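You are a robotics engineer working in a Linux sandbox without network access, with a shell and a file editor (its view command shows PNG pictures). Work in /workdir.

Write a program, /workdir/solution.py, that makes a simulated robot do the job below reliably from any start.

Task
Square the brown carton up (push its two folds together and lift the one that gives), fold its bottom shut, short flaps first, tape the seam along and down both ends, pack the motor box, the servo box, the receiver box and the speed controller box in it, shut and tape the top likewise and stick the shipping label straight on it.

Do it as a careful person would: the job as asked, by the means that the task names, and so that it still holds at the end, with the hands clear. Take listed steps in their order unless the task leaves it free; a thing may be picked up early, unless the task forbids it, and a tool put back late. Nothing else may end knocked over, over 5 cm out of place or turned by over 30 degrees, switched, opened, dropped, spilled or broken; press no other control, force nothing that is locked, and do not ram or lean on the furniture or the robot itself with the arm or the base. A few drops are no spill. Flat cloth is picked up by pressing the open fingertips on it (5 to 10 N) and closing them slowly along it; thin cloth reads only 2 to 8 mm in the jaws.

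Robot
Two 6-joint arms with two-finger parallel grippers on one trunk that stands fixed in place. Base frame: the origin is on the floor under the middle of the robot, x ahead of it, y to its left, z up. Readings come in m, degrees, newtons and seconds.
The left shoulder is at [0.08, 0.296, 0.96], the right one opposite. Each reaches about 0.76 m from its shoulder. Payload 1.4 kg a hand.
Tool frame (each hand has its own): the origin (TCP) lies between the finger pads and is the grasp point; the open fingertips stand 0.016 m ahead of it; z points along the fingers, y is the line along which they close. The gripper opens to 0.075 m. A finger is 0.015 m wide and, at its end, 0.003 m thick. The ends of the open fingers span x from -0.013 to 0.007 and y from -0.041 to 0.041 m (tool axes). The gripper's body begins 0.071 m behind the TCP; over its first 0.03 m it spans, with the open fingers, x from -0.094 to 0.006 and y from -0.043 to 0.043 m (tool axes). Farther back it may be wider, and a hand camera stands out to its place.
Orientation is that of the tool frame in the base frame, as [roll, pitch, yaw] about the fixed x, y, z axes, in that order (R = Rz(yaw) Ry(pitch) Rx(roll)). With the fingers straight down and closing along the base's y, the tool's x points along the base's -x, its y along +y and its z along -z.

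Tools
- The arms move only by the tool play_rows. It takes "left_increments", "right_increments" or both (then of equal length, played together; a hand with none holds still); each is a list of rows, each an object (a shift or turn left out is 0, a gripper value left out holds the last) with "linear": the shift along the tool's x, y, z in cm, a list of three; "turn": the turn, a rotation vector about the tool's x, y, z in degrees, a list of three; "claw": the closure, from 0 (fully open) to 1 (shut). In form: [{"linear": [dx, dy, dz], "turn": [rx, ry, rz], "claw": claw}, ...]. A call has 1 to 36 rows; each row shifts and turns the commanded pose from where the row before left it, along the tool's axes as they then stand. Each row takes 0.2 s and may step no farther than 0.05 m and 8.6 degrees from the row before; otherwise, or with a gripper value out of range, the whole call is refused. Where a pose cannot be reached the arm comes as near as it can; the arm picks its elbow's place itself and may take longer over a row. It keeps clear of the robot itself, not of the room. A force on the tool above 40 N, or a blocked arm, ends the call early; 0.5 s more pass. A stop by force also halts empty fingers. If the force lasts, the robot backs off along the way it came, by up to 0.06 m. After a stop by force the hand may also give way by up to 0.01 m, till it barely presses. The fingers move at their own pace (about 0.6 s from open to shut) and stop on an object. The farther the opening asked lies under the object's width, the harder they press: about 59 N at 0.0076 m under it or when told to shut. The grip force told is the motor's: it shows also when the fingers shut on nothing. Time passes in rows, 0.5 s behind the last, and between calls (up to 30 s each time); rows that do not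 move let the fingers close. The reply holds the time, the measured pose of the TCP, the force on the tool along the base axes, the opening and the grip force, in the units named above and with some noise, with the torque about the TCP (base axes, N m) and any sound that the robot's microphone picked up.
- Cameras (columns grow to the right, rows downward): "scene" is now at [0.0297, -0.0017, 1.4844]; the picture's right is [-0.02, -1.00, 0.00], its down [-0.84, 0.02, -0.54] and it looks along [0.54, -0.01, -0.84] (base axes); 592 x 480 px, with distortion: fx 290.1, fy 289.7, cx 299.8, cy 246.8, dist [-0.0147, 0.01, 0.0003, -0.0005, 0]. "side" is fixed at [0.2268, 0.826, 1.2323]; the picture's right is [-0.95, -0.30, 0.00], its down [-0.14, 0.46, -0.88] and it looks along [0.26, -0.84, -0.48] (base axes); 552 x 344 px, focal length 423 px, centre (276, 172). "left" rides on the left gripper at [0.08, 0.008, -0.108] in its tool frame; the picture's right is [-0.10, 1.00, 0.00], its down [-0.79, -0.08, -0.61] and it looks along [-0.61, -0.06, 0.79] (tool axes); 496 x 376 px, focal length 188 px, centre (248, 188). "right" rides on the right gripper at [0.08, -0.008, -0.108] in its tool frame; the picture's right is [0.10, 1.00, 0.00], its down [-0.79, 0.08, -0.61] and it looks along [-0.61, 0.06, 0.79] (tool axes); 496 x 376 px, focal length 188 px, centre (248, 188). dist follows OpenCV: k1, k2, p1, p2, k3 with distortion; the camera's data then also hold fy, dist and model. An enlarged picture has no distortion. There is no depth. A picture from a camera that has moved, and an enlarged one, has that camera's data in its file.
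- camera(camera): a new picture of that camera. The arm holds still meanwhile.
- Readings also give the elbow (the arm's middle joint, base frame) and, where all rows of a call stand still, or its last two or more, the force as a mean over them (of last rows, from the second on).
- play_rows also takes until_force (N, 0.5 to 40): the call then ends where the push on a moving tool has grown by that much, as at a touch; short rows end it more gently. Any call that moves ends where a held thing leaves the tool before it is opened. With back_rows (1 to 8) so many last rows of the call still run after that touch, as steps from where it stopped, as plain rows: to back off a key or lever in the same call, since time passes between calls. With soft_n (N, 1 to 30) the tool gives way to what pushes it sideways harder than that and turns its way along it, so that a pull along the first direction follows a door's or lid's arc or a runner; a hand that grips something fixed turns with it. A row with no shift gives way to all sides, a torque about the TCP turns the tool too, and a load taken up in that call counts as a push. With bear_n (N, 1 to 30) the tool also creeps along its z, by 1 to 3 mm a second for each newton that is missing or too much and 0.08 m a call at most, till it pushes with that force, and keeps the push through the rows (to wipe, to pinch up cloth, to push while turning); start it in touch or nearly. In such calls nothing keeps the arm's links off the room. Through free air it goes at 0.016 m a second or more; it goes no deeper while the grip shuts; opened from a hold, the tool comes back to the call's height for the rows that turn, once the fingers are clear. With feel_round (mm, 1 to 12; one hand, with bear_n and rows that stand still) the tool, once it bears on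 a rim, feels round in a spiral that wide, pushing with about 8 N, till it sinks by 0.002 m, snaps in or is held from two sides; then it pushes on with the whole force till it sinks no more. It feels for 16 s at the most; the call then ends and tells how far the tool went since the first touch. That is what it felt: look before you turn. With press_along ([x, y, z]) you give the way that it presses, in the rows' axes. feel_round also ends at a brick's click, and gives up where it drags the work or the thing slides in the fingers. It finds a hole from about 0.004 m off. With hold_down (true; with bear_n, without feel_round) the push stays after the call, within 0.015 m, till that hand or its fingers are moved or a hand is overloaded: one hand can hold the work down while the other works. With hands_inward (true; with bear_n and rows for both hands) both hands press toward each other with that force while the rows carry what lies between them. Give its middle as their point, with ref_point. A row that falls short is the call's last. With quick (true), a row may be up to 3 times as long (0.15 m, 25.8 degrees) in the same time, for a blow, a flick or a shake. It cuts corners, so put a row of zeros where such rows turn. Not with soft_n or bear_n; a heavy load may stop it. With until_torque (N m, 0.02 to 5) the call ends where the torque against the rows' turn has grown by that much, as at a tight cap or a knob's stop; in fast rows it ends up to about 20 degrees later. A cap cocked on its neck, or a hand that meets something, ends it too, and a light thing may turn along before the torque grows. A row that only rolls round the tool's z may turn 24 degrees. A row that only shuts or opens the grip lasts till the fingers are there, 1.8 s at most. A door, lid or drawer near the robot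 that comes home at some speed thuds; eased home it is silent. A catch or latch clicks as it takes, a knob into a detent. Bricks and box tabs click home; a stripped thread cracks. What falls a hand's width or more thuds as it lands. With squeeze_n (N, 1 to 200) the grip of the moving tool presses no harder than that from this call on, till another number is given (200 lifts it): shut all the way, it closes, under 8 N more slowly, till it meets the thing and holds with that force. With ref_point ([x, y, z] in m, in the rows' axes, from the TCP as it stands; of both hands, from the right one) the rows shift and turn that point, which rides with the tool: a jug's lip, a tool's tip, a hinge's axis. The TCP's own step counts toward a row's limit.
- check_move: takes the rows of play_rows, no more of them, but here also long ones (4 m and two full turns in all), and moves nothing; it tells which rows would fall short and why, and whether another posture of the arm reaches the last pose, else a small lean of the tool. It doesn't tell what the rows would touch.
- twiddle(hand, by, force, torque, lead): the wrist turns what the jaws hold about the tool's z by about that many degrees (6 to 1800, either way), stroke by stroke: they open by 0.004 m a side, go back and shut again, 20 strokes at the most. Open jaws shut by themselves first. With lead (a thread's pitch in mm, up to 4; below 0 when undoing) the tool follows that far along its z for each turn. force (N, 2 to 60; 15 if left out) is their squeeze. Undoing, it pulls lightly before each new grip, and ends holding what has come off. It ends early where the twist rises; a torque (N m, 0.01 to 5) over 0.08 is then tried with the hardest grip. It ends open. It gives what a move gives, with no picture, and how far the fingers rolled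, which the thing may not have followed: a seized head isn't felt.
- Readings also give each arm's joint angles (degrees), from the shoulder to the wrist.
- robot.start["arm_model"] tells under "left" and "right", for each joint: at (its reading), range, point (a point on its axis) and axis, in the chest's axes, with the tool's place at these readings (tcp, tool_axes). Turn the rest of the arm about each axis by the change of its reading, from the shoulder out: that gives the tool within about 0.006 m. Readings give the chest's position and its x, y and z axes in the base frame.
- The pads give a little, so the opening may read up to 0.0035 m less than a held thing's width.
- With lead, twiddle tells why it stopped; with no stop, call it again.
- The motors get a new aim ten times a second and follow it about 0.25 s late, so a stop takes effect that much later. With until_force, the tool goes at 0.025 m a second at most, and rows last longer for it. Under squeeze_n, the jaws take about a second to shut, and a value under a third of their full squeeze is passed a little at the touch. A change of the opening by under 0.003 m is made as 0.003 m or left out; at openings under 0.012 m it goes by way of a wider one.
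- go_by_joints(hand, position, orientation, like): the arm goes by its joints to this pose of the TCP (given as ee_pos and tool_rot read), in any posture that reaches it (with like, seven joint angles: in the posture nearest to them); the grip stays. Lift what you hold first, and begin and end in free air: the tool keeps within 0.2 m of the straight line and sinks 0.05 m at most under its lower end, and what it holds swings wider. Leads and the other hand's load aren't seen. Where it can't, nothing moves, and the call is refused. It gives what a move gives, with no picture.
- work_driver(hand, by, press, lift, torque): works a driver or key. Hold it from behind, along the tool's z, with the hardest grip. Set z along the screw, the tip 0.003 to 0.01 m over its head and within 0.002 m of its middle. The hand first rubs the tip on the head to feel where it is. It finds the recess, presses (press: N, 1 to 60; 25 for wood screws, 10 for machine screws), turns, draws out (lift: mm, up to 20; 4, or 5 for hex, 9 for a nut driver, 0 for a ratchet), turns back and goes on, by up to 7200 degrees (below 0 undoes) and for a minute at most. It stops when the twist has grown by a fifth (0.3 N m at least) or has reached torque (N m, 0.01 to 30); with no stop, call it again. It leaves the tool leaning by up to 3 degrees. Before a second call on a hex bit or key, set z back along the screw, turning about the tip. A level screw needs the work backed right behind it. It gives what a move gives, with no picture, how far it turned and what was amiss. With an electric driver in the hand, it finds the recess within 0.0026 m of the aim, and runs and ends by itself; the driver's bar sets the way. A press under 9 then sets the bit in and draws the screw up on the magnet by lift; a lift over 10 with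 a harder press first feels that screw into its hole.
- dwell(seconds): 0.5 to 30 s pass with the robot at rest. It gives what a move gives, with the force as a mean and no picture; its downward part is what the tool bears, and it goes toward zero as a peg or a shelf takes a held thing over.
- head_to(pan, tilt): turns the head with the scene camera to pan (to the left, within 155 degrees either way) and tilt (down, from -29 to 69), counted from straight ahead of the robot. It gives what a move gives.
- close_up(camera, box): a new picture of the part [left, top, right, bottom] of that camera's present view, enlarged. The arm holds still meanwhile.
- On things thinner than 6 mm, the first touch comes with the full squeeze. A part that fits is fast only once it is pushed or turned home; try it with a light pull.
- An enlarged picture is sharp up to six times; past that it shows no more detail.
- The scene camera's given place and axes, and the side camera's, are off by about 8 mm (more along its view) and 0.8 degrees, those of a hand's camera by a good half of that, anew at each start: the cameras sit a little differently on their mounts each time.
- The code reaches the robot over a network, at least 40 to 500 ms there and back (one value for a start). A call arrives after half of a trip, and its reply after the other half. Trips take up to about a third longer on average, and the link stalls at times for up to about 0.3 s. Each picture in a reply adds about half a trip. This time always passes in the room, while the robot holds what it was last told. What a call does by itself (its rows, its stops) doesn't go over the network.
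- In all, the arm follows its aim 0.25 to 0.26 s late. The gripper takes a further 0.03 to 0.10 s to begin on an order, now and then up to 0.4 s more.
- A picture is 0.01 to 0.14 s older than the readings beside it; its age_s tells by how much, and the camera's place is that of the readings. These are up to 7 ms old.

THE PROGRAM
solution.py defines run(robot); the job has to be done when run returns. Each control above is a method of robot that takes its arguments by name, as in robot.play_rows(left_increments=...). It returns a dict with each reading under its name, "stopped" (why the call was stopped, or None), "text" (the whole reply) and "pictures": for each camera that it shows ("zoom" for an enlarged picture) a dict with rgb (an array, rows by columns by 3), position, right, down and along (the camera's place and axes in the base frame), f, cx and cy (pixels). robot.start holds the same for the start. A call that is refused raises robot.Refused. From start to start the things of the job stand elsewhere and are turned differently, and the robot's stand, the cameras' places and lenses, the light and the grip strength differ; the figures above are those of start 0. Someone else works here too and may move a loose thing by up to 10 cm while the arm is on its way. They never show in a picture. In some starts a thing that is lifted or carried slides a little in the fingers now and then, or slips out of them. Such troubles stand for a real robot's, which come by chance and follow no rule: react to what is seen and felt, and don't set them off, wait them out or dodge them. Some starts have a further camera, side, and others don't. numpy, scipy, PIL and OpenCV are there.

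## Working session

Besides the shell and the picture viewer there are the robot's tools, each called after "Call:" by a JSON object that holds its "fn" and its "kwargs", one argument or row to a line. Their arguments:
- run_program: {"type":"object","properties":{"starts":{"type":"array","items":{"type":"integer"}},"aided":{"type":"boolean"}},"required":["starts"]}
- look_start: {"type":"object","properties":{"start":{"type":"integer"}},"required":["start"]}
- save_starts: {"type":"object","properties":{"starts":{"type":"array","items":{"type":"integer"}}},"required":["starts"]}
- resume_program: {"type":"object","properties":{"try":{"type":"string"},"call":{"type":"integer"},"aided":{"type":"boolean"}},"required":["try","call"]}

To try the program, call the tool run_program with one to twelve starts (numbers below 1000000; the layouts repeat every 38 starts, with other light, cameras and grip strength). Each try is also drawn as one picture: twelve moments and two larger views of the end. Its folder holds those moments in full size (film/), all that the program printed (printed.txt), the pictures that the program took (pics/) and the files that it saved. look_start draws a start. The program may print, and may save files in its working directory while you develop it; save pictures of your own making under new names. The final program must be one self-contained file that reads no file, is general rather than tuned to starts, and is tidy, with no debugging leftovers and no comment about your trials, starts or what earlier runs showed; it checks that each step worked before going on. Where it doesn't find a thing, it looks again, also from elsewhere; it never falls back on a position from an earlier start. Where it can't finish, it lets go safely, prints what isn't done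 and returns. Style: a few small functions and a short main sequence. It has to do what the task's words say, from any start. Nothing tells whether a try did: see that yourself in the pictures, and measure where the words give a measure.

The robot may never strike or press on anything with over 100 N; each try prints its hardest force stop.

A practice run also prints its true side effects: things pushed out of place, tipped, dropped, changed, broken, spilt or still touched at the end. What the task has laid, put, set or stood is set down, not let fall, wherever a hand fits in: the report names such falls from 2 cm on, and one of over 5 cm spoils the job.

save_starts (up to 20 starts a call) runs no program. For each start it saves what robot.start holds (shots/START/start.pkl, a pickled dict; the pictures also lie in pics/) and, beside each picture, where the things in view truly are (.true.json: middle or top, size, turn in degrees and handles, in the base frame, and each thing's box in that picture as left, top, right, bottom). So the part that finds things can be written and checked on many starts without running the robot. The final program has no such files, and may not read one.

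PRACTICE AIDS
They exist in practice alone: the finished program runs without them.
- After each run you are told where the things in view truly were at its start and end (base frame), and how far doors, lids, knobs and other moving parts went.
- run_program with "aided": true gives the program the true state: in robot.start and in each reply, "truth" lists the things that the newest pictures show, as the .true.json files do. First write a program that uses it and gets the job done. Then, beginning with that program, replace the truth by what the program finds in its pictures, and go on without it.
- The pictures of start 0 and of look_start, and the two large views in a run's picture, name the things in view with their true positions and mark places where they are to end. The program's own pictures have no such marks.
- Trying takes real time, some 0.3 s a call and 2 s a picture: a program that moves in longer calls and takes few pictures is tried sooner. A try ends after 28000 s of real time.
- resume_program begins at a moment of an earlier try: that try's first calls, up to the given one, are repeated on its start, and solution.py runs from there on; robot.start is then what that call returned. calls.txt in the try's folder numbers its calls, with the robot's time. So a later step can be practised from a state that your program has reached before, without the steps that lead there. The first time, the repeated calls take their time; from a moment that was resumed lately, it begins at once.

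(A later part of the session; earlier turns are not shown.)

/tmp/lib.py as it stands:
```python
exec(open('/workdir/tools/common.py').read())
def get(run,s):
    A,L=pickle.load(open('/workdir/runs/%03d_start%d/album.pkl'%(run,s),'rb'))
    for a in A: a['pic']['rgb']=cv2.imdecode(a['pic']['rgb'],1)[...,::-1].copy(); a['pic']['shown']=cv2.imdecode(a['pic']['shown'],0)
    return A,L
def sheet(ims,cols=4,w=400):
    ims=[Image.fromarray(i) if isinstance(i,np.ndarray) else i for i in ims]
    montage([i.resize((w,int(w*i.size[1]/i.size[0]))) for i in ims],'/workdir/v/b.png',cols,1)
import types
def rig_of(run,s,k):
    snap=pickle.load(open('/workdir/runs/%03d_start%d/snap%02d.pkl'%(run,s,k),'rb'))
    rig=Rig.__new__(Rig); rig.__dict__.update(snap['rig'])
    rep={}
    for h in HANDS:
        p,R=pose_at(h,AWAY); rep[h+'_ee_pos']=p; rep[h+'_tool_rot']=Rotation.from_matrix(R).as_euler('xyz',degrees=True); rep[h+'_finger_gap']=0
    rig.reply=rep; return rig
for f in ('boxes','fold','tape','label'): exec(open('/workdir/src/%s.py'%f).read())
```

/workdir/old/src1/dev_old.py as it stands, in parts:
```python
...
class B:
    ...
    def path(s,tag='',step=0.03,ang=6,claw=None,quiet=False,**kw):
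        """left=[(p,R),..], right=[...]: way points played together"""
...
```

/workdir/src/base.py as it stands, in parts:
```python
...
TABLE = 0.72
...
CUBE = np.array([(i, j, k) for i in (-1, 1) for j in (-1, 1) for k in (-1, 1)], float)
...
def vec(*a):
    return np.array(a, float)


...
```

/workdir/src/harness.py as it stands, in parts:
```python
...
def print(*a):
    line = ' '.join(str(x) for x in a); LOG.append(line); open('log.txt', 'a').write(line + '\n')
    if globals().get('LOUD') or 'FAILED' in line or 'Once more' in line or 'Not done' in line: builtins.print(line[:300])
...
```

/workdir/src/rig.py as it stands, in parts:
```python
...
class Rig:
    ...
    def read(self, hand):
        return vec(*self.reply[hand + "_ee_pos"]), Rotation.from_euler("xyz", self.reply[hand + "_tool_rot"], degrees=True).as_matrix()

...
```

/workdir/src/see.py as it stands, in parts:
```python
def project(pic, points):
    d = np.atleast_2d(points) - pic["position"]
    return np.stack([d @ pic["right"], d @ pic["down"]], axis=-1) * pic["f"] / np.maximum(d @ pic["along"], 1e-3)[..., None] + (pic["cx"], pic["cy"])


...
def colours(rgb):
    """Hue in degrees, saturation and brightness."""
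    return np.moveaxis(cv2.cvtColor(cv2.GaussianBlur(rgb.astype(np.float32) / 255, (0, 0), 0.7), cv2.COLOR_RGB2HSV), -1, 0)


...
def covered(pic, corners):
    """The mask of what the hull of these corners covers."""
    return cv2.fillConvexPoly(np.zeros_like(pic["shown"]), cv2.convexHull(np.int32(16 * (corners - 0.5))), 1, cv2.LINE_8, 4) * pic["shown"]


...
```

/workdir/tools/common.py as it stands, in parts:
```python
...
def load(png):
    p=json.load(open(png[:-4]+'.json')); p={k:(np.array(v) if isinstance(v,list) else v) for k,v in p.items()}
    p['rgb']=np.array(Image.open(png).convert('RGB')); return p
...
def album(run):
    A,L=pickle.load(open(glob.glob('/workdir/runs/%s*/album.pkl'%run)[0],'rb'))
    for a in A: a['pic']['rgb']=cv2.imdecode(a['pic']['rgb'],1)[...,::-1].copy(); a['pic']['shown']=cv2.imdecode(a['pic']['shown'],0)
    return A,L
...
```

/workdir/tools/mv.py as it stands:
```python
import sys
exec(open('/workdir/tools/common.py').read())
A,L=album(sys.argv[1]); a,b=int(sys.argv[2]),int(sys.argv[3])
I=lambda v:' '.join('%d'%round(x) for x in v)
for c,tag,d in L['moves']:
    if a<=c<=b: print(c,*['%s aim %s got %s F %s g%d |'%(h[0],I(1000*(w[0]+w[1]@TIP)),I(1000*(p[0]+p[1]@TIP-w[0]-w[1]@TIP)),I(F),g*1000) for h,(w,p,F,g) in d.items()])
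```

View /workdir/v/b.png

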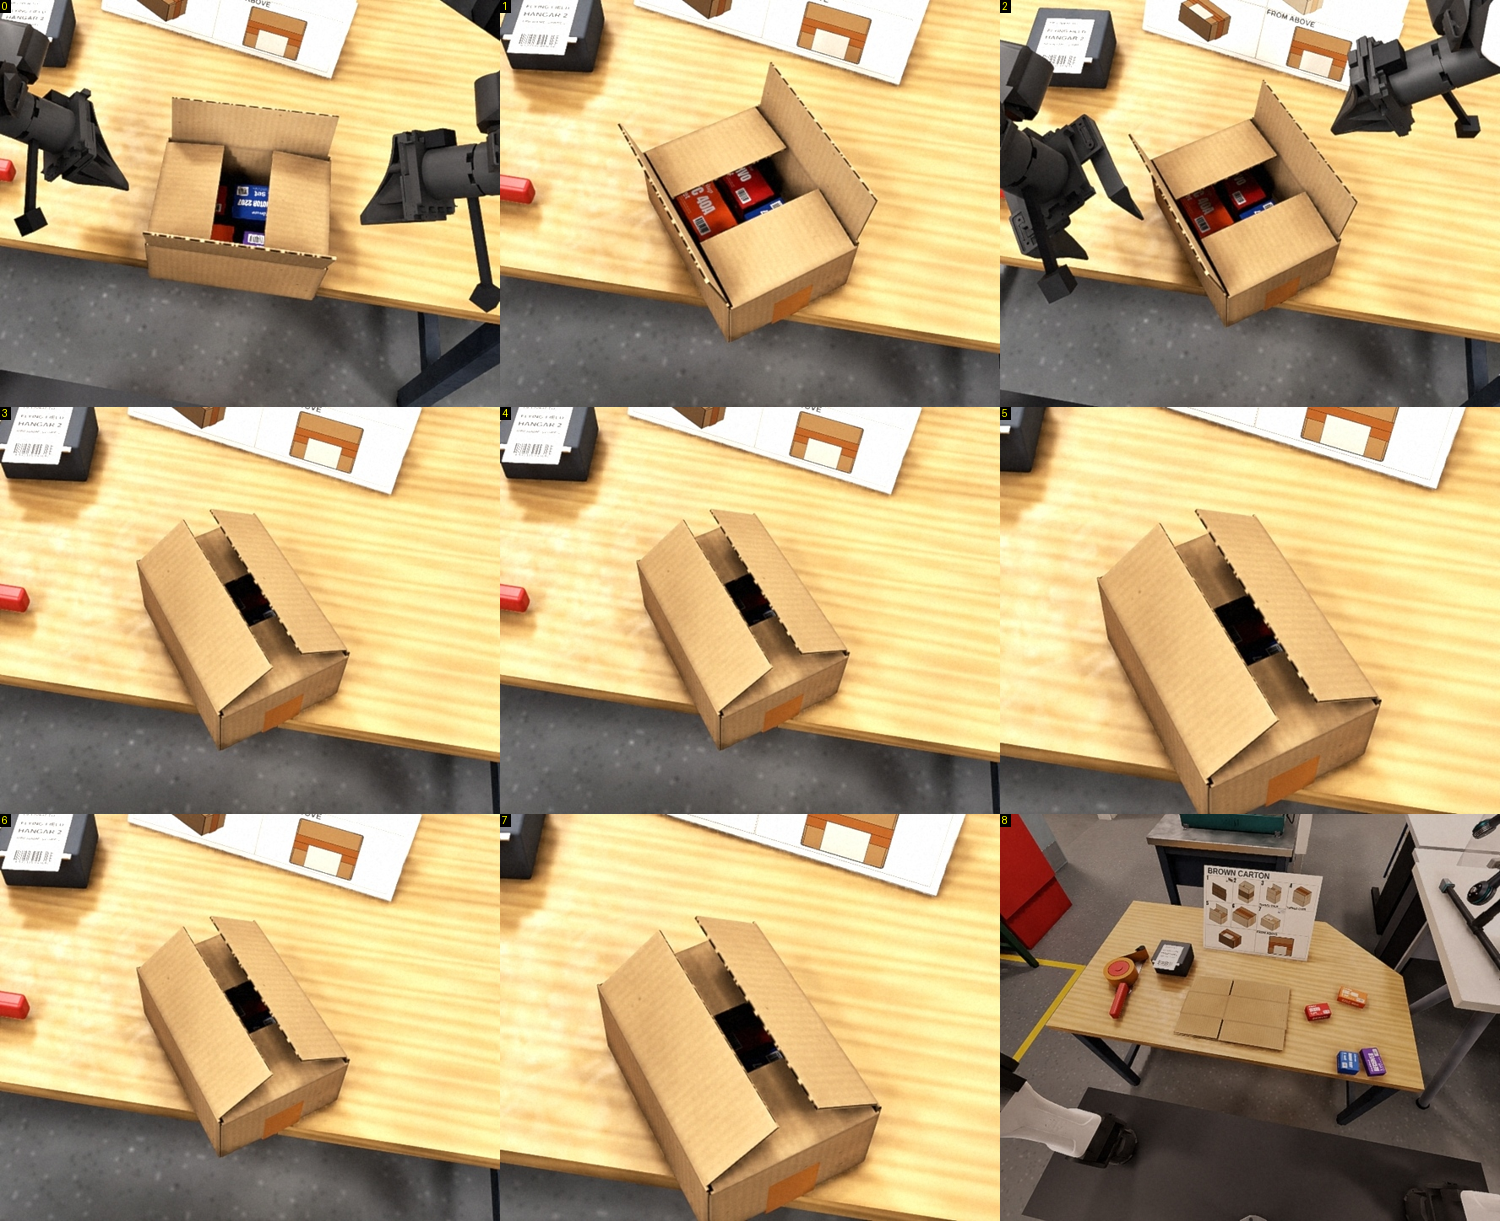

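```bash
cd /workdir; python3 tools/mv.py 129_start31 676 704;  cat > /tmp/e2.py <<'E'
exec(open('/tmp/lib.py').read())
A,L=get(129,31); ims=[]
for a in A:
    if a['call'] in (679,687,696,703,704): ims.append(a['pic']['rgb']); t=a['truth'].get('red tape gun'); print(a['call'],t and (t['centre'],t['yaw']))
ims.append(Image.open(sorted(glob.glob('runs/129_start31/film/*'))[-1]).convert('RGB'))
sheet(ims,3,560)
A,L=get(129,33)
for a in A[-3:]:
    pic=a['pic']; xs, ys = np.arange(0.14, 0.95, 0.004), np.arange(-0.7, 0.85, 0.004)
    uv = project(pic, np.stack(np.meshgrid(xs, ys, TABLE, indexing="ij"), axis=-1)[:, :, 0]).astype(np.float32) - 0.5
    h, s, v = colours(cv2.remap(pic["rgb"], uv, None, cv2.INTER_LINEAR))
    wood = (np.abs(h - 38) < 18) & (s > 0.22); print(np.median(v[wood&(v>0.3)]), np.median(s[wood&(v>0.3)]), np.percentile(s[160:,170:220],[20,50]), np.percentile(v[160:,170:220],[50,80]))
E
python3 /tmp/e2.py
```

```text
677 r aim 478 93 915 got 0 -3 4 F -2 -2 0 g75 |
678 r aim 461 72 789 got 9 15 36 F -2 -1 13 g75 |
680 l aim 246 -44 1005 got 257 299 -48 F -1 0 0 g0 |
681 r aim 475 64 878 got -1 -2 -10 F -1 1 -2 g75 |
682 l aim 504 255 958 got 0 0 0 F 0 0 0 g0 |
683 l aim 82 546 1004 got -1 1 -1 F 0 1 0 g0 |
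685 r aim 82 -546 1004 got -14 15 34 F 0 0 -1 g75 |
686 r aim 82 -546 1004 got -1 1 0 F -1 0 3 g75 |
693 r aim 322 -57 815 got 0 0 0 F -3 -2 2 g0 |
694 l aim 559 109 815 got 5 -1 10 F -7 3 6 g0 |
695 l aim 559 109 815 got 4 -3 8 F 5 2 9 g0 |
697 l aim 489 73 809 got 15 2 0 F -2 4 12 g0 | r aim 391 -23 840 got -4 -2 -5 F -2 -1 -4 g0 |
698 l aim 488 79 809 got 14 -1 1 F 7 1 9 g0 | r aim 389 -17 840 got -3 -2 -5 F -4 -2 1 g0 |
699 l aim 553 105 808 got -8 -3 -3 F -1 -2 0 g0 | r aim 328 -53 808 got 3 0 1 F 4 2 -4 g0 |
700 l aim 82 546 1004 got 0 -4 13 F 0 3 2 g0 |
701 l aim 82 546 1004 got -1 0 1 F 1 0 1 g0 |
702 r aim 82 -546 1004 got -1 2 -1 F 0 3 -2 g0 |
679 ([0.43, 0.47, 0.846], 88.0)
687 None
696 ([0.561, 0.124, 0.793], 88.0)
703 None
704 None
0.7433319 0.47083673 [0.1953 0.2592] [0.6998 0.7589]
0.74408734 0.4721375 [0.1957 0.2592] [0.7007 0.7606]
0.7431015 0.4702965 [0.1949 0.2603] [0.7034 0.7588]
```

View /workdir/v/b.png

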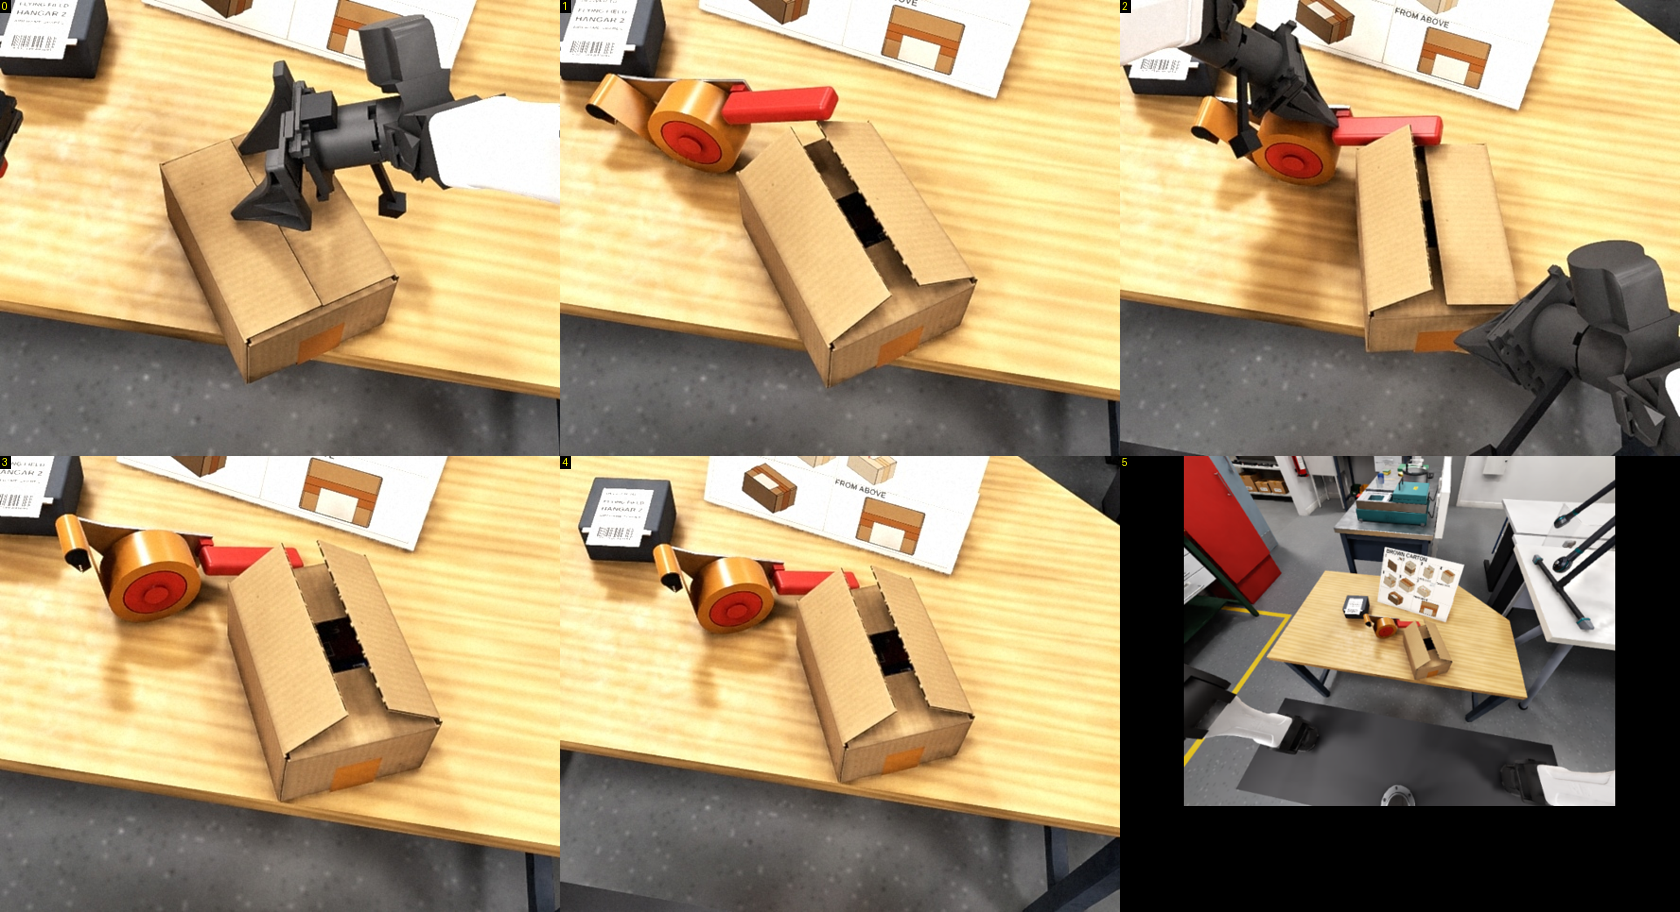

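```bash
cd /workdir; grep -H "left the tool" runs/*/log.txt | sed 's/; the commanded.*//; s/runs.//; s/.log.txt: *//' ; grep -B1 -A4 "left the tool" runs/129_start35/log.txt | cut -c1-140; grep -B2 -A3 "Once more" runs/129_start28/log.txt | cut -c1-220; sed -n '/^def spot_gun/,/^def [a-r]/p' src/see.py | head -70; grep -n "^def " src/see.py | tr '\n' ' '
```

```text
110_start2#461 pack stopped in row 4 (right hand): the held thing left the tool
126_start21#349 tape_seam stopped in row 5 (left hand): the held thing left the tool
129_start31#680 tape_seam stopped in row 10 (left hand): the held thing left the tool
129_start35#401 pack stopped in row 7 (right hand): the held thing left the tool
   #390 carton r270 382 2 92 90 | -57 -57 s0.17 err 0 1 0 0 ?
   #401 pack stopped in row 7 (right hand): the held thing left the tool; the commanded pose is now the measured one
Once more, since the right arm was stopped on its way.
   #413 carton r270 382 2 92 90 | -57 -57 s0.16 err 0 1 0 0 ?
   #424 slide speed controller box -0.006 -3 1 0
   #426 slide speed controller box -0.006 -1 4 -2
   #346 carton r180 435 24 95 90 |  s0.17 err 0 -1 0 -1 ?
   #352 turn_upright stopped in row 31 (right hand): the force on the tool passed its limit at 40 N (the readings are from after the stop); the command
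Once more, since a hand was stopped.
   #357 carton r270 373 -2 95 90 |  s0.08 err 0 2 0 0 ?
   #358 carton r270 371 -2 96 92 |  s0.07 err -2 0 0 1 ?
   #359 carton r270 371 -2 96 92 |  s0.08 err -2 0 0 1 ?
def spot_gun(pic):
    """The roller's place and the axes of the tape gun as it lies on its side, from its red hub and handle."""
    red = coloured(pic, 0, 13, 0.4)
    for outline in outlines(red, 100):
        rim = np.float32(cast(pic, outline, TABLE + 0.058)[:, :2] * 1000)
        hub, radius = cv2.minEnclosingCircle(rim)
        hub = vec(hub[0] / 1000, hub[1] / 1000, TABLE + 0.029)
        spokes = cast(pic, np.argwhere(red)[:, ::-1] + 0.5, hub[2]) - hub
        handle = spokes[np.abs(np.linalg.norm(spokes, axis=1) - 0.15) < 0.022]
        if abs(radius - 35) < 4 and cv2.contourArea(rim) > 2.7 * radius ** 2 and len(handle) * pixel_size(pic, hub) ** 2 > 0.0005:
            axes = rot(Z, heading(-np.median(handle, axis=0)) - 10.8)
            return hub - axes @ HUB_PLACE, axes


def spot_handle(pic, gun):
    """The tape gun's pose from the outline of its red handle in a close picture, if that lies about where it is expected."""
    offset, half = GUN_BLOCKS[1]
    middle = gun[0] + gun[1] @ offset

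    def moved(x):
        return middle + vec(x[0], x[1], 0) / 400, gun[1] @ rot(Z, x[2])

    def misfit(x, patch):
        place, axes = moved(x)
        bar = cv2.convexHull(np.float32(project(pic, place + (CUBE * half) @ axes.T)))
        common = cv2.intersectConvexConvex(bar, patch)[0]
        return -common / (cv2.contourArea(bar) + cv2.contourArea(patch) - common)
    for outline in outlines(coloured(pic, 0, 9, 0.4), 300):
        fits = [minimize(misfit, start, (np.float32(outline),), "Nelder-Mead", options={"initial_simplex": start + 2 * np.eye(4, 3)})
                for start in 5.0 * CUBE[::2] * (1, 1, 0)]
        best = min(fits, key=lambda fit: fit.fun)
        if best.fun < -0.75 and np.abs(best.x).max() < 14:
            place, axes = moved(best.x)
            return place - axes @ offset, axes


def spot_fingertips(pic, pose, gap, reach):
    """The pixels of the two fingertips, dark against the table, within this many millimetres of where the pose has them."""
    rgb = cv2.GaussianBlur(pic["rgb"], (0, 0), 0.8).astype(np.float32)
    dark = np.clip((200 - 3 * rgb.max(axis=2) + 2 * rgb.min(axis=2)) / 80, 0, 1)
    mm = 0.001 / pixel_size(pic, pose[0])
    r, n, slack = int(20 * mm), int(reach * mm), int(2.5 * mm)
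    tips, scores = [], []
    for side in (-1, 1):
        uv = project(pic, pose[0] + ((FINGER + gap / 2 * Y) * (1, side, 1)) @ pose[1].T)
        tip = uv[:4].mean(axis=0)
        shape = cv2.fillConvexPoly(np.zeros((2 * r + 1,) * 2, np.uint8), cv2.convexHull(np.int32(16 * (uv - tip + r))), 255, cv2.LINE_AA, 4)
        near = np.exp(-(np.hypot(*np.mgrid[-r:r + 1, -r:r + 1]) / 0.7 / np.linalg.norm(uv[4:].mean(axis=0) - tip)) ** 4)
        rim = np.float32((shape - cv2.GaussianBlur(np.float32(shape), (0, 0), 1.5 * mm)) * near)
        rim /= np.where(rim > 0, rim[rim > 0].sum(), -rim[rim < 0].sum())
        scores.append(cv2.matchTemplate(cv2.getRectSubPix(dark, (2 * (r + n) + 1,) * 2, tuple(tip - 0.5)), rim, cv2.TM_CCORR))
        tips.append(tip)
    grid = np.stack(np.meshgrid(*[np.arange(-n, n + 1)] * 2), axis=-1)
    both = grid.reshape(-1, 2)[sum(cv2.dilate(score, np.ones((2 * slack + 1,) * 2)) for score in scores).argmax()]
    scores = [score * (np.abs(grid - both).max(axis=-1) <= slack) for score in scores]
    if min(score.max() for score in scores) > 0.45:
        return np.array([tip + np.average(grid, (0, 1), np.maximum(score - 0.93 * score.max(), 0)) for tip, score in zip(tips, scores)])
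3:def project(pic, points): 8:def cast(pic, pixels, height, normal=Z): 15:def pixel_size(pic, place): 19:def frame_round(pic, place, half): 26:def cropped(pic, place, half): 31:def colours(rgb): 36:def cleaned(mask, close, cut): 41:def outlines(mask, least): 47:def whole(pic, outline): 52:def coloured(pic, hue, spread, fullness, brightness=0.1): 57:def box_outlines(pic, name, least): 62:def covered(pic, corners): 67:def overlap(pic, panels, outline): 148:def faces(middle, axes, half): 154:def spot_table(pic): 177:def spot_box(pic, name): 198:def refit_box(pic, name, block): 212:def spot_slide(pic, name, block): 220:def spot_label(pic, height=FEEDER_TOP): 239:def spot_gun(pic): 253:def spot_handle(pic, gun): 275:def spot_fingertips(pic, pose, gap, reach): 
```

```bash
cd /workdir; sed -n 31,66p src/see.py; sed -n '/^def spot_label/,/^def spot_gun/p' src/see.py; cat src/label.py; ls shots | wc -l; ls shots/33 shots/33/pics; grep -n "roller (-0.14" runs/129_start27/log.txt runs/126_start8/log.txt | cut -c1-70
```

```text
def colours(rgb):
    """Hue in degrees, saturation and brightness."""
    return np.moveaxis(cv2.cvtColor(cv2.GaussianBlur(rgb.astype(np.float32) / 255, (0, 0), 0.7), cv2.COLOR_RGB2HSV), -1, 0)


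def cleaned(mask, close, cut):
    mask = cv2.morphologyEx(mask.astype(np.uint8), cv2.MORPH_CLOSE, cv2.getStructuringElement(cv2.MORPH_ELLIPSE, (int(close) | 1,) * 2))
    return cv2.morphologyEx(mask, cv2.MORPH_OPEN, cv2.getStructuringElement(cv2.MORPH_ELLIPSE, (int(cut) | 1,) * 2))


def outlines(mask, least):
    """Convex outlines of a mask's patches of at least so many pixels, the largest first."""
    found = sorted(cv2.findContours(mask, cv2.RETR_EXTERNAL, cv2.CHAIN_APPROX_SIMPLE)[0], key=cv2.contourArea, reverse=True)
    return [cv2.convexHull(c)[:, 0] + 0.5 for c in found[:5] if cv2.contourArea(c) > least]


def whole(pic, outline):
    """Whether a patch stays clear of the picture's borders."""
    return outline.min() > 2 and (outline.max(axis=0) < vec(*pic["shown"].shape[::-1]) - 2).all()


def coloured(pic, hue, spread, fullness, brightness=0.1):
    h, s, v = colours(pic["rgb"])
    return cleaned(cleaned((np.abs(wrap(h - hue)) < spread) & (s > fullness) & (v > brightness), 1, 3), 5, 3)


def box_outlines(pic, name, least):
    masks = itertools.accumulate([coloured(pic, *colour) for colour in BOXES[name][1:]], np.maximum)
    return list({outline.tobytes(): outline for mask in masks for outline in outlines(mask, least)}.values())


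def covered(pic, corners):
    """The mask of what the hull of these corners covers."""
    return cv2.fillConvexPoly(np.zeros_like(pic["shown"]), cv2.convexHull(np.int32(16 * (corners - 0.5))), 1, cv2.LINE_8, 4) * pic["shown"]


def spot_label(pic, height=FEEDER_TOP):
    """The label's middle and its axes, x along its length and away from the robot."""
    _, s, v = colours(pic["rgb"])
    paper = (s < 0.2) & (v > 0.6 * np.percentile(v * (s < 0.2), 99.7))
    mm = 0.001 / np.clip(pixel_size(pic, cast(pic, vec(*v.shape[::-1]) / 2, height)[0]), 0.0002, 0.003)

    def sheet(x):
        return np.array([(vec(x[0], x[1], height), *(rot(Z, x[2]) * LABEL).T[:2])])
    for outline in outlines(cleaned(paper, 7 * mm, 14 * mm), 3000 * mm * mm):
        rim = cast(pic, outline, height)
        if whole(pic, outline) and 0.006 < cv2.contourArea(np.float32(rim[:, :2])) < 0.011:
            middle = (rim.min(axis=0) + rim.max(axis=0)) / 2
            x = Edges(cropped(pic, middle, 0.11), middle).fit(sheet, [vec(*middle[:2], 0)], 0.016, 90)[0]
            place, axes = sheet(x)[0, 0], rot(Z, wrap(x[2], 180))
            beside = covered(pic, project(pic, place + CUBE * (0.035, 0.05, 0) @ axes.T)) > covered(pic, project(pic, place + CUBE * (0.06, 0.043, 0) @ axes.T))
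            if overlap(pic, sheet(x), outline) > 0.75 and paper[beside].sum() < 0.15 * beside.sum():
                return place, axes


def spot_gun(pic):


def label_grip(label, swing, bend, back=0.0, height=0.0):
    """The left hand's pose with one fingertip over and one under the label's near end, which it bends up."""
    middle, axes = label
    return at(middle + axes @ vec(-0.044 - back, 0, height), axes @ rot(Y, bend) @ rot(Z, swing) @ frame(X, y=Z))


def label_place(rig):
    top, s, n = stance(rig, HINGE[270] + 0.002)
    return top - 0.012 * s - 0.022 * n, rot(Z, rig.carton[2])


def least_bend(rig, label, swing):
    """The least bend of the label with which the hand has room at the feeder."""
    for bend in range(10, 46, 5):
        if rig.ease("left", [label_grip(label, swing, bend, *step) for step in ((-0.005, 0), (0.03, 0), (0.02, 0.09))], 0.024, ["right", "feeder"]) > 0.008:
            return bend
    return 50


def take_label(rig):
    """Pinches the label's end where it stands out over the feeder and peels it off. Tells the fingers' swing."""
    park(rig)
    label = find(rig, "label")
    swing = min(range(-15, -41, -5), key=lambda swing: least_bend(rig, label, swing) + abs(swing + 25) / 2)
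    rig.travel("left", label_grip(label, swing, least_bend(rig, label, swing), 0.02, 0.09), opening=0.024)
    near = spot_label(rig.picture("left", label[0], 0.12))
    if near is None or np.linalg.norm(near[0] - label[0]) > 0.03:
        raise Trouble("the label has been moved")
    grip = functools.partial(label_grip, note(rig, "label", near), swing, least_bend(rig, near, swing))
    must(rig, {"left": [grip(0.025, 0.03), grip(0.025)]}, step=0.02)
    rig.settle({"left": grip(0.025)})
    must(rig, {"left": [(rig.aim("left")[0] + 0.025 * near[1][:, 0], rig.aim("left")[1])]}, step=0.01)
    rig.grip("left", 0)
    must(rig, {"left": [grip(0, 0.01), grip(0.01, 0.03), grip(0.02, 0.09)]}, step=0.008)
    rig.load["left"] = np.array([(*(TIP + rot(Y, swing) @ vec(side, -0.15 * far, far)), 0.02) for side in (-0.025, 0.025) for far in (0.03, 0.06, 0.09)])
    return swing


def rubbing(rig, along, across, height=0.0, force=0.0):
    """The right hand's aim with its shut fingertips at a place on the label."""
    (middle, axes), lean = label_place(rig), rot(Z, rig.carton[2] - 118) @ X
    return loaded("right", at(middle + axes @ vec(along, across, 0.003 + height), frame(-Z * cosd(42) - lean * sind(42), x=lean)), -force * Z)


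def steadying(rig, height, force=0.0):
    """The left hand's aim with its shut fingertips on the carton, beyond the label."""
    top, s, n = stance(rig, HINGE[270] + 0.005)
    return loaded("left", at(top + 0.088 * s - 0.045 * n + height * Z, leaning(rig.carton[2] + 90, 40, rig.carton[2] - 90)), -force * Z)


def stick_label(rig):
    """Lays the label down, far end first, presses that end on, lets go of the other and rubs it all down."""
    swing = take_label(rig)

    def grip(back, height):
        return label_grip(label_place(rig), swing, 33, back, height)
    for _ in range(3):
        rig.travel("left", grip(-0.025, 0.09))
        if follow_carton(rig, 0.11) < 0.012:
            break
    rig.settle({"left": grip(-0.025, 0.09)})
    must(rig, {"left": [grip(-0.025, 0.065), grip(-0.015, 0.045), grip(-0.006, 0.025), grip(0, 0.007)]}, step=0.008)
    rig.load["left"] = ()
    rig.travel("right", rubbing(rig, 0.035, 0, 0.04), opening=0)
    must(rig, {"right": [rubbing(rig, 0.035, 0, 0.005), rubbing(rig, 0.035, 0, 0, 6)]}, step=0.01)
    rig.grip("left", 0.012)
    must(rig, {"left": [grip(0.026, 0.01), grip(0.03, 0.07)]}, step=0.008)
    rig.travel("left", steadying(rig, 0.04), opening=0)
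    must(rig, {"left": [steadying(rig, 0.005), steadying(rig, 0, 14)]}, step=0.01)
    strokes = (-0.046, 0), (-0.046, 0.024), (0.046, 0.024), (0.046, -0.024), (-0.046, -0.024)
    must(rig, {"right": [rubbing(rig, *spot, 0, 6) for spot in strokes] + [rubbing(rig, *strokes[-1], 0.05)]}, step=0.012)
    must(rig, {"left": [steadying(rig, 0.05)]}, step=0.012)


def label_skew(rig):
    """By how many degrees the label on the carton is turned against the seam, or None if there is none."""
    find_carton(rig)
    top = stance(rig, HINGE[270] + 0.002)[0]
    label = spot_label(rig.picture("scene", top, 0.16), top[2])
    if label is not None and np.linalg.norm(label[0] - top) < 0.07:
        return abs(wrap(heading(label[1][:, 0]) - rig.carton[2], 90))


def label_carton(rig):
    move_carton(rig, rig.station, rig.seam, 0.025, 8)
    persist(rig, lambda: label_skew(rig) is not None, lambda: stick_label(rig), "the label is not on the carton", 3)
    if (label_skew(rig) or 0) > 8:
        raise Trouble("the label has stuck askew")
38
shots/33:
pics
start.pkl

shots/33/pics:
000_left.json
000_left.png
000_left.true.json
000_right.json
000_right.png
000_right.true.json
000_scene.json
000_scene.png
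000_scene.true.json
000_side.json
000_side.png
000_side.true.json
runs/129_start27/log.txt:47:   #311 roller (-0.14, -0.04, -8) at -141 
runs/129_start27/log.txt:70:   #350 roller (-0.14, -0.04, -8) at -141 
runs/129_start27/log.txt:148:   #653 roller (-0.14, -0.04, -8) at -143
runs/129_start27/log.txt:187:   #719 roller (-0.14, -0.04, -8) at -144
runs/129_start27/log.txt:210:   #757 roller (-0.14, -0.04, -8) at -142
runs/126_start8/log.txt:37:   #305 roller (-0.14, -0.04, -8) at -140 -
runs/126_start8/log.txt:60:   #345 roller (-0.14, -0.04, -8) at -137 -
runs/126_start8/log.txt:135:   #637 roller (-0.14, -0.04, -8) at -137 
```

```bash
cd /workdir; cat > /tmp/e3.py <<'E'
exec(open('/tmp/lib.py').read())
import re
seen={}
for d in sorted(glob.glob('runs/1[0-2]?_start*')):
    r,s=map(int,re.findall(r'\d+',d))
    if os.path.exists(d+'/album.pkl') and os.path.exists(d+'/log.txt') and (os.path.exists(d+'/snap01.pkl') or s==33): seen[s]=r
D={}
for s,r in sorted(seen.items()):
    A,L=pickle.load(open('/workdir/runs/%03d_start%d/album.pkl'%(r,s),'rb'))
    keep=[]
    for a in A:
        t=a['truth'].get('shipping label')
        if a['tag']=='label_carton' and (t or a['camera']=='left') or a['tag']=='get_ready' and a['camera']=='scene' and a['pic']['f']<1300 and t:
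            keep.append(a)
    D[s]=keep; out=[]
    for a in keep:
        t=a['truth'].get('shipping label')
        if not t: continue
        pic=dict(a['pic']); pic['rgb']=cv2.imdecode(pic['rgb'],1)[...,::-1].copy(); pic['shown']=cv2.imdecode(pic['shown'],0)
        h,sa,v=colours(pic['rgb']); m=covered(pic,project(pic,vec(*t['centre'])+CUBE*(0.03,0.03,0)))>0
        if m.sum()<50: continue
        m&=v>np.percentile(v[m],50); wood=(np.abs(h-38)<18)&(sa>0.22)&(v>0.3)
        out.append((a['camera'][0]+('c' if t['centre'][2]>0.81 else 'f'),np.median(sa[m]),np.median(sa[wood]),np.percentile(sa[wood],5)))
    print(s,r,' '.join('%s %.2f/%.2f'%(k,max(o[1] for o in out if o[0]==k),np.mean([o[2] for o in out if o[0]==k])) for k in sorted({o[0] for o in out})))
pickle.dump(D,open('v/paper.pkl','wb'))
E
python3 /tmp/e3.py
```

```text
Traceback (most recent call last):
  File "/tmp/e3.py", line 6, in <module>
    if os.path.exists(d+'/album.pkl') and os.path.exists(d+'/log.txt') and (os.path.exists(d+'/snap01.pkl') or s==33): seen[s]=r
       ^^
NameError: name 'os' is not defined. Did you mean: 's'? Or did you forget to import 'os'?
```

```bash
cd /workdir; sed -i 's/^import re/import re,os/' /tmp/e3.py; python3 /tmp/e3.py
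```

```text
0 110 lf 0.01/0.57 sc 0.01/0.49 sf 0.01/0.46
1 109 lf 0.11/0.55 sc 0.02/0.45 sf 0.01/0.44
2 110 lf 0.00/0.54 sc 0.03/0.45 sf 0.02/0.39
3 109 lf 0.00/0.58 sc 0.05/0.47 sf 0.05/0.45
4 126 lf 0.09/0.58 sc 0.69/0.44 sf 0.02/0.40
5 109 lf 0.03/0.53 sc 0.07/0.54 sf 0.07/0.53
6 110 lf 0.06/0.56 sc 0.60/0.42 sf 0.01/0.38
7 110 lf 0.02/0.53 sc 0.07/0.53 sf 0.06/0.48
8 126 lf 0.00/0.51 sc 0.03/0.42 sf 0.03/0.38
9 120 lf 0.01/0.54 sc 0.71/0.49 sf 0.04/0.46
10 120 lf 0.05/0.56 sc 0.01/0.43 sf 0.01/0.40
11 120 lf 0.03/0.52 sc 0.04/0.50 sf 0.04/0.46
12 120 sf 0.02/0.45
13 120 sf 0.01/0.45
14 110 lf 0.01/0.55 sc 0.01/0.47 sf 0.00/0.42
15 120 lf 0.05/0.52 sc 0.03/0.51 sf 0.02/0.46
16 126 lf 0.01/0.51 sc 0.03/0.45 sf 0.02/0.44
17 126 sf 0.01/0.39
18 126 lf 0.01/0.57 sc 0.75/0.53 sf 0.02/0.49
20 126 lf 0.00/0.49 sc 0.01/0.41 sf 0.00/0.38
21 126 lf 0.02/0.54 sc 0.04/0.50 sf 0.03/0.48
22 126 lf 0.04/0.53 sc 0.08/0.37 sf 0.09/0.33
23 129 lf 0.02/0.53 sc 0.01/0.44 sf 0.00/0.39
24 129 lf 0.00/0.50 sc 0.05/0.37 sf 0.06/0.34
25 129 lf 0.02/0.56 sc 0.03/0.46 sf 0.02/0.44
26 129 lf 0.03/0.59 sc 0.01/0.40 sf 0.01/0.37
27 129 sf 0.00/0.35
28 129 lf 0.03/0.56 sc 0.02/0.47 sf 0.02/0.45
29 129 lf 0.01/0.51 sc 0.05/0.38 sf 0.05/0.36
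30 129 lf 0.06/0.49 sc 0.01/0.47 sf 0.02/0.42
31 129 sf 0.00/0.41
32 100 
33 129 sf 0.10/0.47
34 129 lf 0.04/0.53 sc 0.07/0.48 sf 0.05/0.46
35 129 lf 0.05/0.50 sc 0.01/0.42 sf 0.00/0.39
```

```bash
cd /workdir; wc -l src/*.py; cat build.sh; cat src/base.py
```

```text
   152 src/base.py
    85 src/body.py
   202 src/boxes.py
    33 src/carton.py
    76 src/dev.py
   119 src/dev_old.py
   370 src/fold.py
   130 src/harness.py
    90 src/label.py
   216 src/look.py
   191 src/rig.py
   295 src/see.py
    34 src/steps.py
   341 src/tape.py
    75 src/vision0.py
  2409 total
#!/bin/sh
# build.sh [python line for the harness]
cd /workdir; cat src/base.py src/body.py src/see.py src/carton.py src/rig.py src/look.py src/boxes.py src/fold.py src/tape.py src/label.py src/steps.py src/harness.py > solution.py; echo "$1" >> solution.py; python3 -m py_compile solution.py; date
import copy
import functools
import itertools

import numpy as np
import cv2
from scipy.optimize import least_squares, minimize
from scipy.spatial import cKDTree
from scipy.spatial.distance import cdist
from scipy.spatial.transform import Rotation, Slerp

TABLE = 0.72
HANDS = ("left", "right")
OTHER = {"left": "right", "right": "left"}
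SIDE = {"left": 1.0, "right": -1.0}
X, Y, Z = np.eye(3)
DOWN = np.diag([-1.0, 1.0, -1.0])
CUBE = np.array([(i, j, k) for i in (-1, 1) for j in (-1, 1) for k in (-1, 1)], float)
# name: half sizes, and colours as hue, its spread, least saturation and least brightness (orange turns yellow in glare)
BOXES = {"motor box": ((0.028, 0.026, 0.019), (221, 22, 0.3, 0.1)),
         "servo box": ((0.0375, 0.0225, 0.015), (358, 13, 0.45, 0.1)),
         "receiver box": ((0.040, 0.024, 0.012), (280, 35, 0.25, 0.1)),
         "speed controller box": ((0.045, 0.025, 0.014), (21, 10, 0.64, 0.46), (30, 9, 0.62, 0.97), (36, 9, 0.54, 0.99))}
# where each box goes in the carton (across and along), and how far from its middle it is held
SLOTS = {"speed controller box": (-0.031, 0.052, -0.016), "servo box": (0.031, 0.06, -0.017),
         "receiver box": (-0.031, -0.049, 0.027), "motor box": (0.031, -0.021, 0.011)}
LABEL = np.array([0.057, 0.038, 0.0])
FEEDER_TOP = 0.795
# the height of the upper long flaps' hinges, bottom up (roll 90) and upright (270)
HINGE = {90: 0.897, 270: 0.823}
# the contrast under which an edge counts less, and what an edge costs that the picture does not show
FAINT, UNSEEN = 0.02, 0.06
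# the tape gun, in axes at its roller: x from the handle to the roller, y toward the roll
HUB_PLACE = np.array([-0.105, 0.061, 0.0])
GUN_BLOCKS = np.array([((-0.105, 0.061, 0), (0.062, 0.062, 0.03)), ((-0.225, 0.033, 0), (0.062, 0.0105, 0.016)), ((-0.02, 0.02, 0), (0.04, 0.045, 0.03))])
GUN_BALLS = np.array([(0, 0, z, 0.014) for z in (-0.015, 0, 0.015)] + [(-0.04, 0.02, 0, 0.029)] + [(x, 0.033, 0, 0.02) for x in (-0.18, -0.22, -0.25, -0.28)]
                     + [(-0.105 + 0.035 * np.cos(t), 0.061 + 0.035 * np.sin(t), 0, 0.029) for t in np.arange(0, 6.2, 0.785)])
OPEN = 0.075
# the squeeze for the card boxes, which a full one would crush
GENTLE, FULL = 15, 200
TIP = np.array([0.0005, 0.0, 0.0155])
FINGER = np.array([(x, y, z) for xs, thick, z in (((-0.0048, 0.0058), 0.0021, 0.015), ((-0.0267, 0.006), 0.0066, -0.01))
                   for x in xs for y in (0.0004, 0.0004 + thick)])
STIFFNESS = np.array([350.0, 400, 350, 14, 14, 12])
FLEX = np.array([0, -0.055, -0.008, -0.5, 0, 0])
JOINT_LOW = np.array([-148.0, -88, 22, -88, 2, -118])
JOINT_HIGH = np.array([173.0, 118, 175, 88, 178, 118])
CAMERA_DOUBT = np.array([0.6, 0.6, 0.6, 6, 6, 6])
ARM_DOUBT = np.array([0.7, 0.7, 0.7, 2.5, 2.5, 2.5, 8, 8, 8])
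# a usual working posture, and how far the tool then lies from its reading, in millimetres
USUAL, USUAL_SHIFT = np.array([14.0, 43, 92, 45, 90, 14]), np.array([2.0, 0, -1])
# postures: out of the head camera's way, and those in which the fingertips stand out against the table
AWAY = np.array([-85.0, 0, 95, 80, 90, 0])
SHOWN = [(2, 44, 91, 38, 39, 53), (15, 57, 70, 75, 54, 14), (35, 34, 65, 72, 68, 1), (2, 47, 91, 54, 17, 7),
         (14, -13, 145, -6, 33, -61), (4, 6, 139, -16, 31, 41), (-1, 14, 149, -34, 23, 55), (14, 45, 71, 64, 83, 89),
         (79, 44, 83, 16, 168, -41), (75, 65, 62, 9, 157, -47), (59, 58, 109, -67, 143, -106), (71, 21, 139, -8, 163, -81)]


class Trouble(Exception):
    """A step could not be done."""


def sind(degrees):
    return np.sin(np.radians(degrees))


def cosd(degrees):
    return np.cos(np.radians(degrees))


def vec(*a):
    return np.array(a, float)


def unit(v):
    return np.asarray(v, float) / np.linalg.norm(v)


def rot(axis, degrees):
    return Rotation.from_rotvec(np.multiply.outer(np.radians(degrees), unit(axis))).as_matrix()


def turn_of(R):
    return Rotation.from_matrix(R).as_rotvec(degrees=True)


def heading(v):
    return np.degrees(np.arctan2(v[1], v[0]))


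def wrap(a, period=360.0):
    return (a + period / 2) % period - period / 2


def frame(z, x=None, y=None):
    """Tool orientation with the fingers along z and its x (or y) axis as near as possible to the one given."""
    z = unit(z)
    if x is None:
        x = np.cross(y, z)
    x = unit(x - (x @ z) * z)
    return np.column_stack([x, np.cross(z, x), z])


def leaning(toward, tilt, roll):
    """Tool orientation with the fingers down and the wrist tilted toward a compass direction."""
    return rot(rot(Z, toward) @ Y, tilt) @ rot(Z, roll) @ DOWN


def joints_for(hand, p, R):
    """The six joint angles for a tool pose; the arm is stretched out when it is too far."""
    s = SIDE[hand]
    w = p - 0.1663 * R[:, 2] - 0.044 * R[:, 0] - vec(0.06, 0.3 * s, 0.96)
    pan = np.degrees(np.arctan2(w[1], w[0]))
    local = rot(Z, -pan) @ R
    swing = np.degrees(np.arcsin(np.clip(local[1, 2], -1, 1)))
    pitch = np.arctan2(-local[2, 2], local[0, 2])
    rest = (rot(Y, np.degrees(pitch)) @ rot(Z, swing)).T @ local
    roll = np.degrees(np.arctan2(rest[2, 1], rest[1, 1]))
    r, h = np.hypot(w[0], w[1]) - 0.02 - 0.074 * np.cos(pitch), w[2] + 0.074 * np.sin(pitch)
    upper, fore = 0.264, np.hypot(0.245, 0.06)
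    bend = np.arccos(np.clip((r * r + h * h - upper ** 2 - fore ** 2) / (2 * upper * fore), -1, 1))
    shoulder = np.degrees(np.arctan2(r, h) - np.arctan2(fore * np.sin(bend), upper + fore * np.cos(bend)))
    elbow = np.degrees(bend + np.arctan2(0.06, 0.245))
    return vec(-s * pan, shoulder, elbow, np.degrees(pitch) - shoulder - elbow + 90, 90 + s * swing, -s * roll)


def margin(q):
    """Degrees left to the nearest limit of a joint."""
    return min((q - JOINT_LOW).min(), (JOINT_HIGH - q).min())


def leeway(postures):
    """The reach that the arm has left, a degree to a joint's limit counting as 4 mm."""
    return min(0.004 * margin(postures), 0.516 * (cosd(4) - cosd((postures[:, 2].min() - 13.8) / 2)))


def links(hand, q):
    """Origins and axes of the upper arm, the forearm, the wrist link and the tool, for one or many postures."""
    s, q = SIDE[hand], np.transpose(q)
    plane = rot(Z, -s * q[0])
    upper = plane @ rot(Y, q[1])
    fore = upper @ rot(Y, q[2] - 90)
    link = fore @ rot(Y, q[3])
    R = link @ rot(Z, s * (q[4] - 90)) @ rot(Y, 90) @ rot(Z, -s * q[5])
    elbow = vec(0.06, 0.3 * s, 0.96) + plane @ (0.02 * X) + upper @ (0.264 * Z)
    knuckle = elbow + fore @ vec(0.245, 0, 0.06)
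    wrist = knuckle + link @ (0.074 * X)
    return (elbow, upper), (knuckle, fore), (wrist, link), (wrist + R @ vec(0.044, 0, 0.1663), R)


def pose_at(hand, q):
    return links(hand, q)[-1]
```

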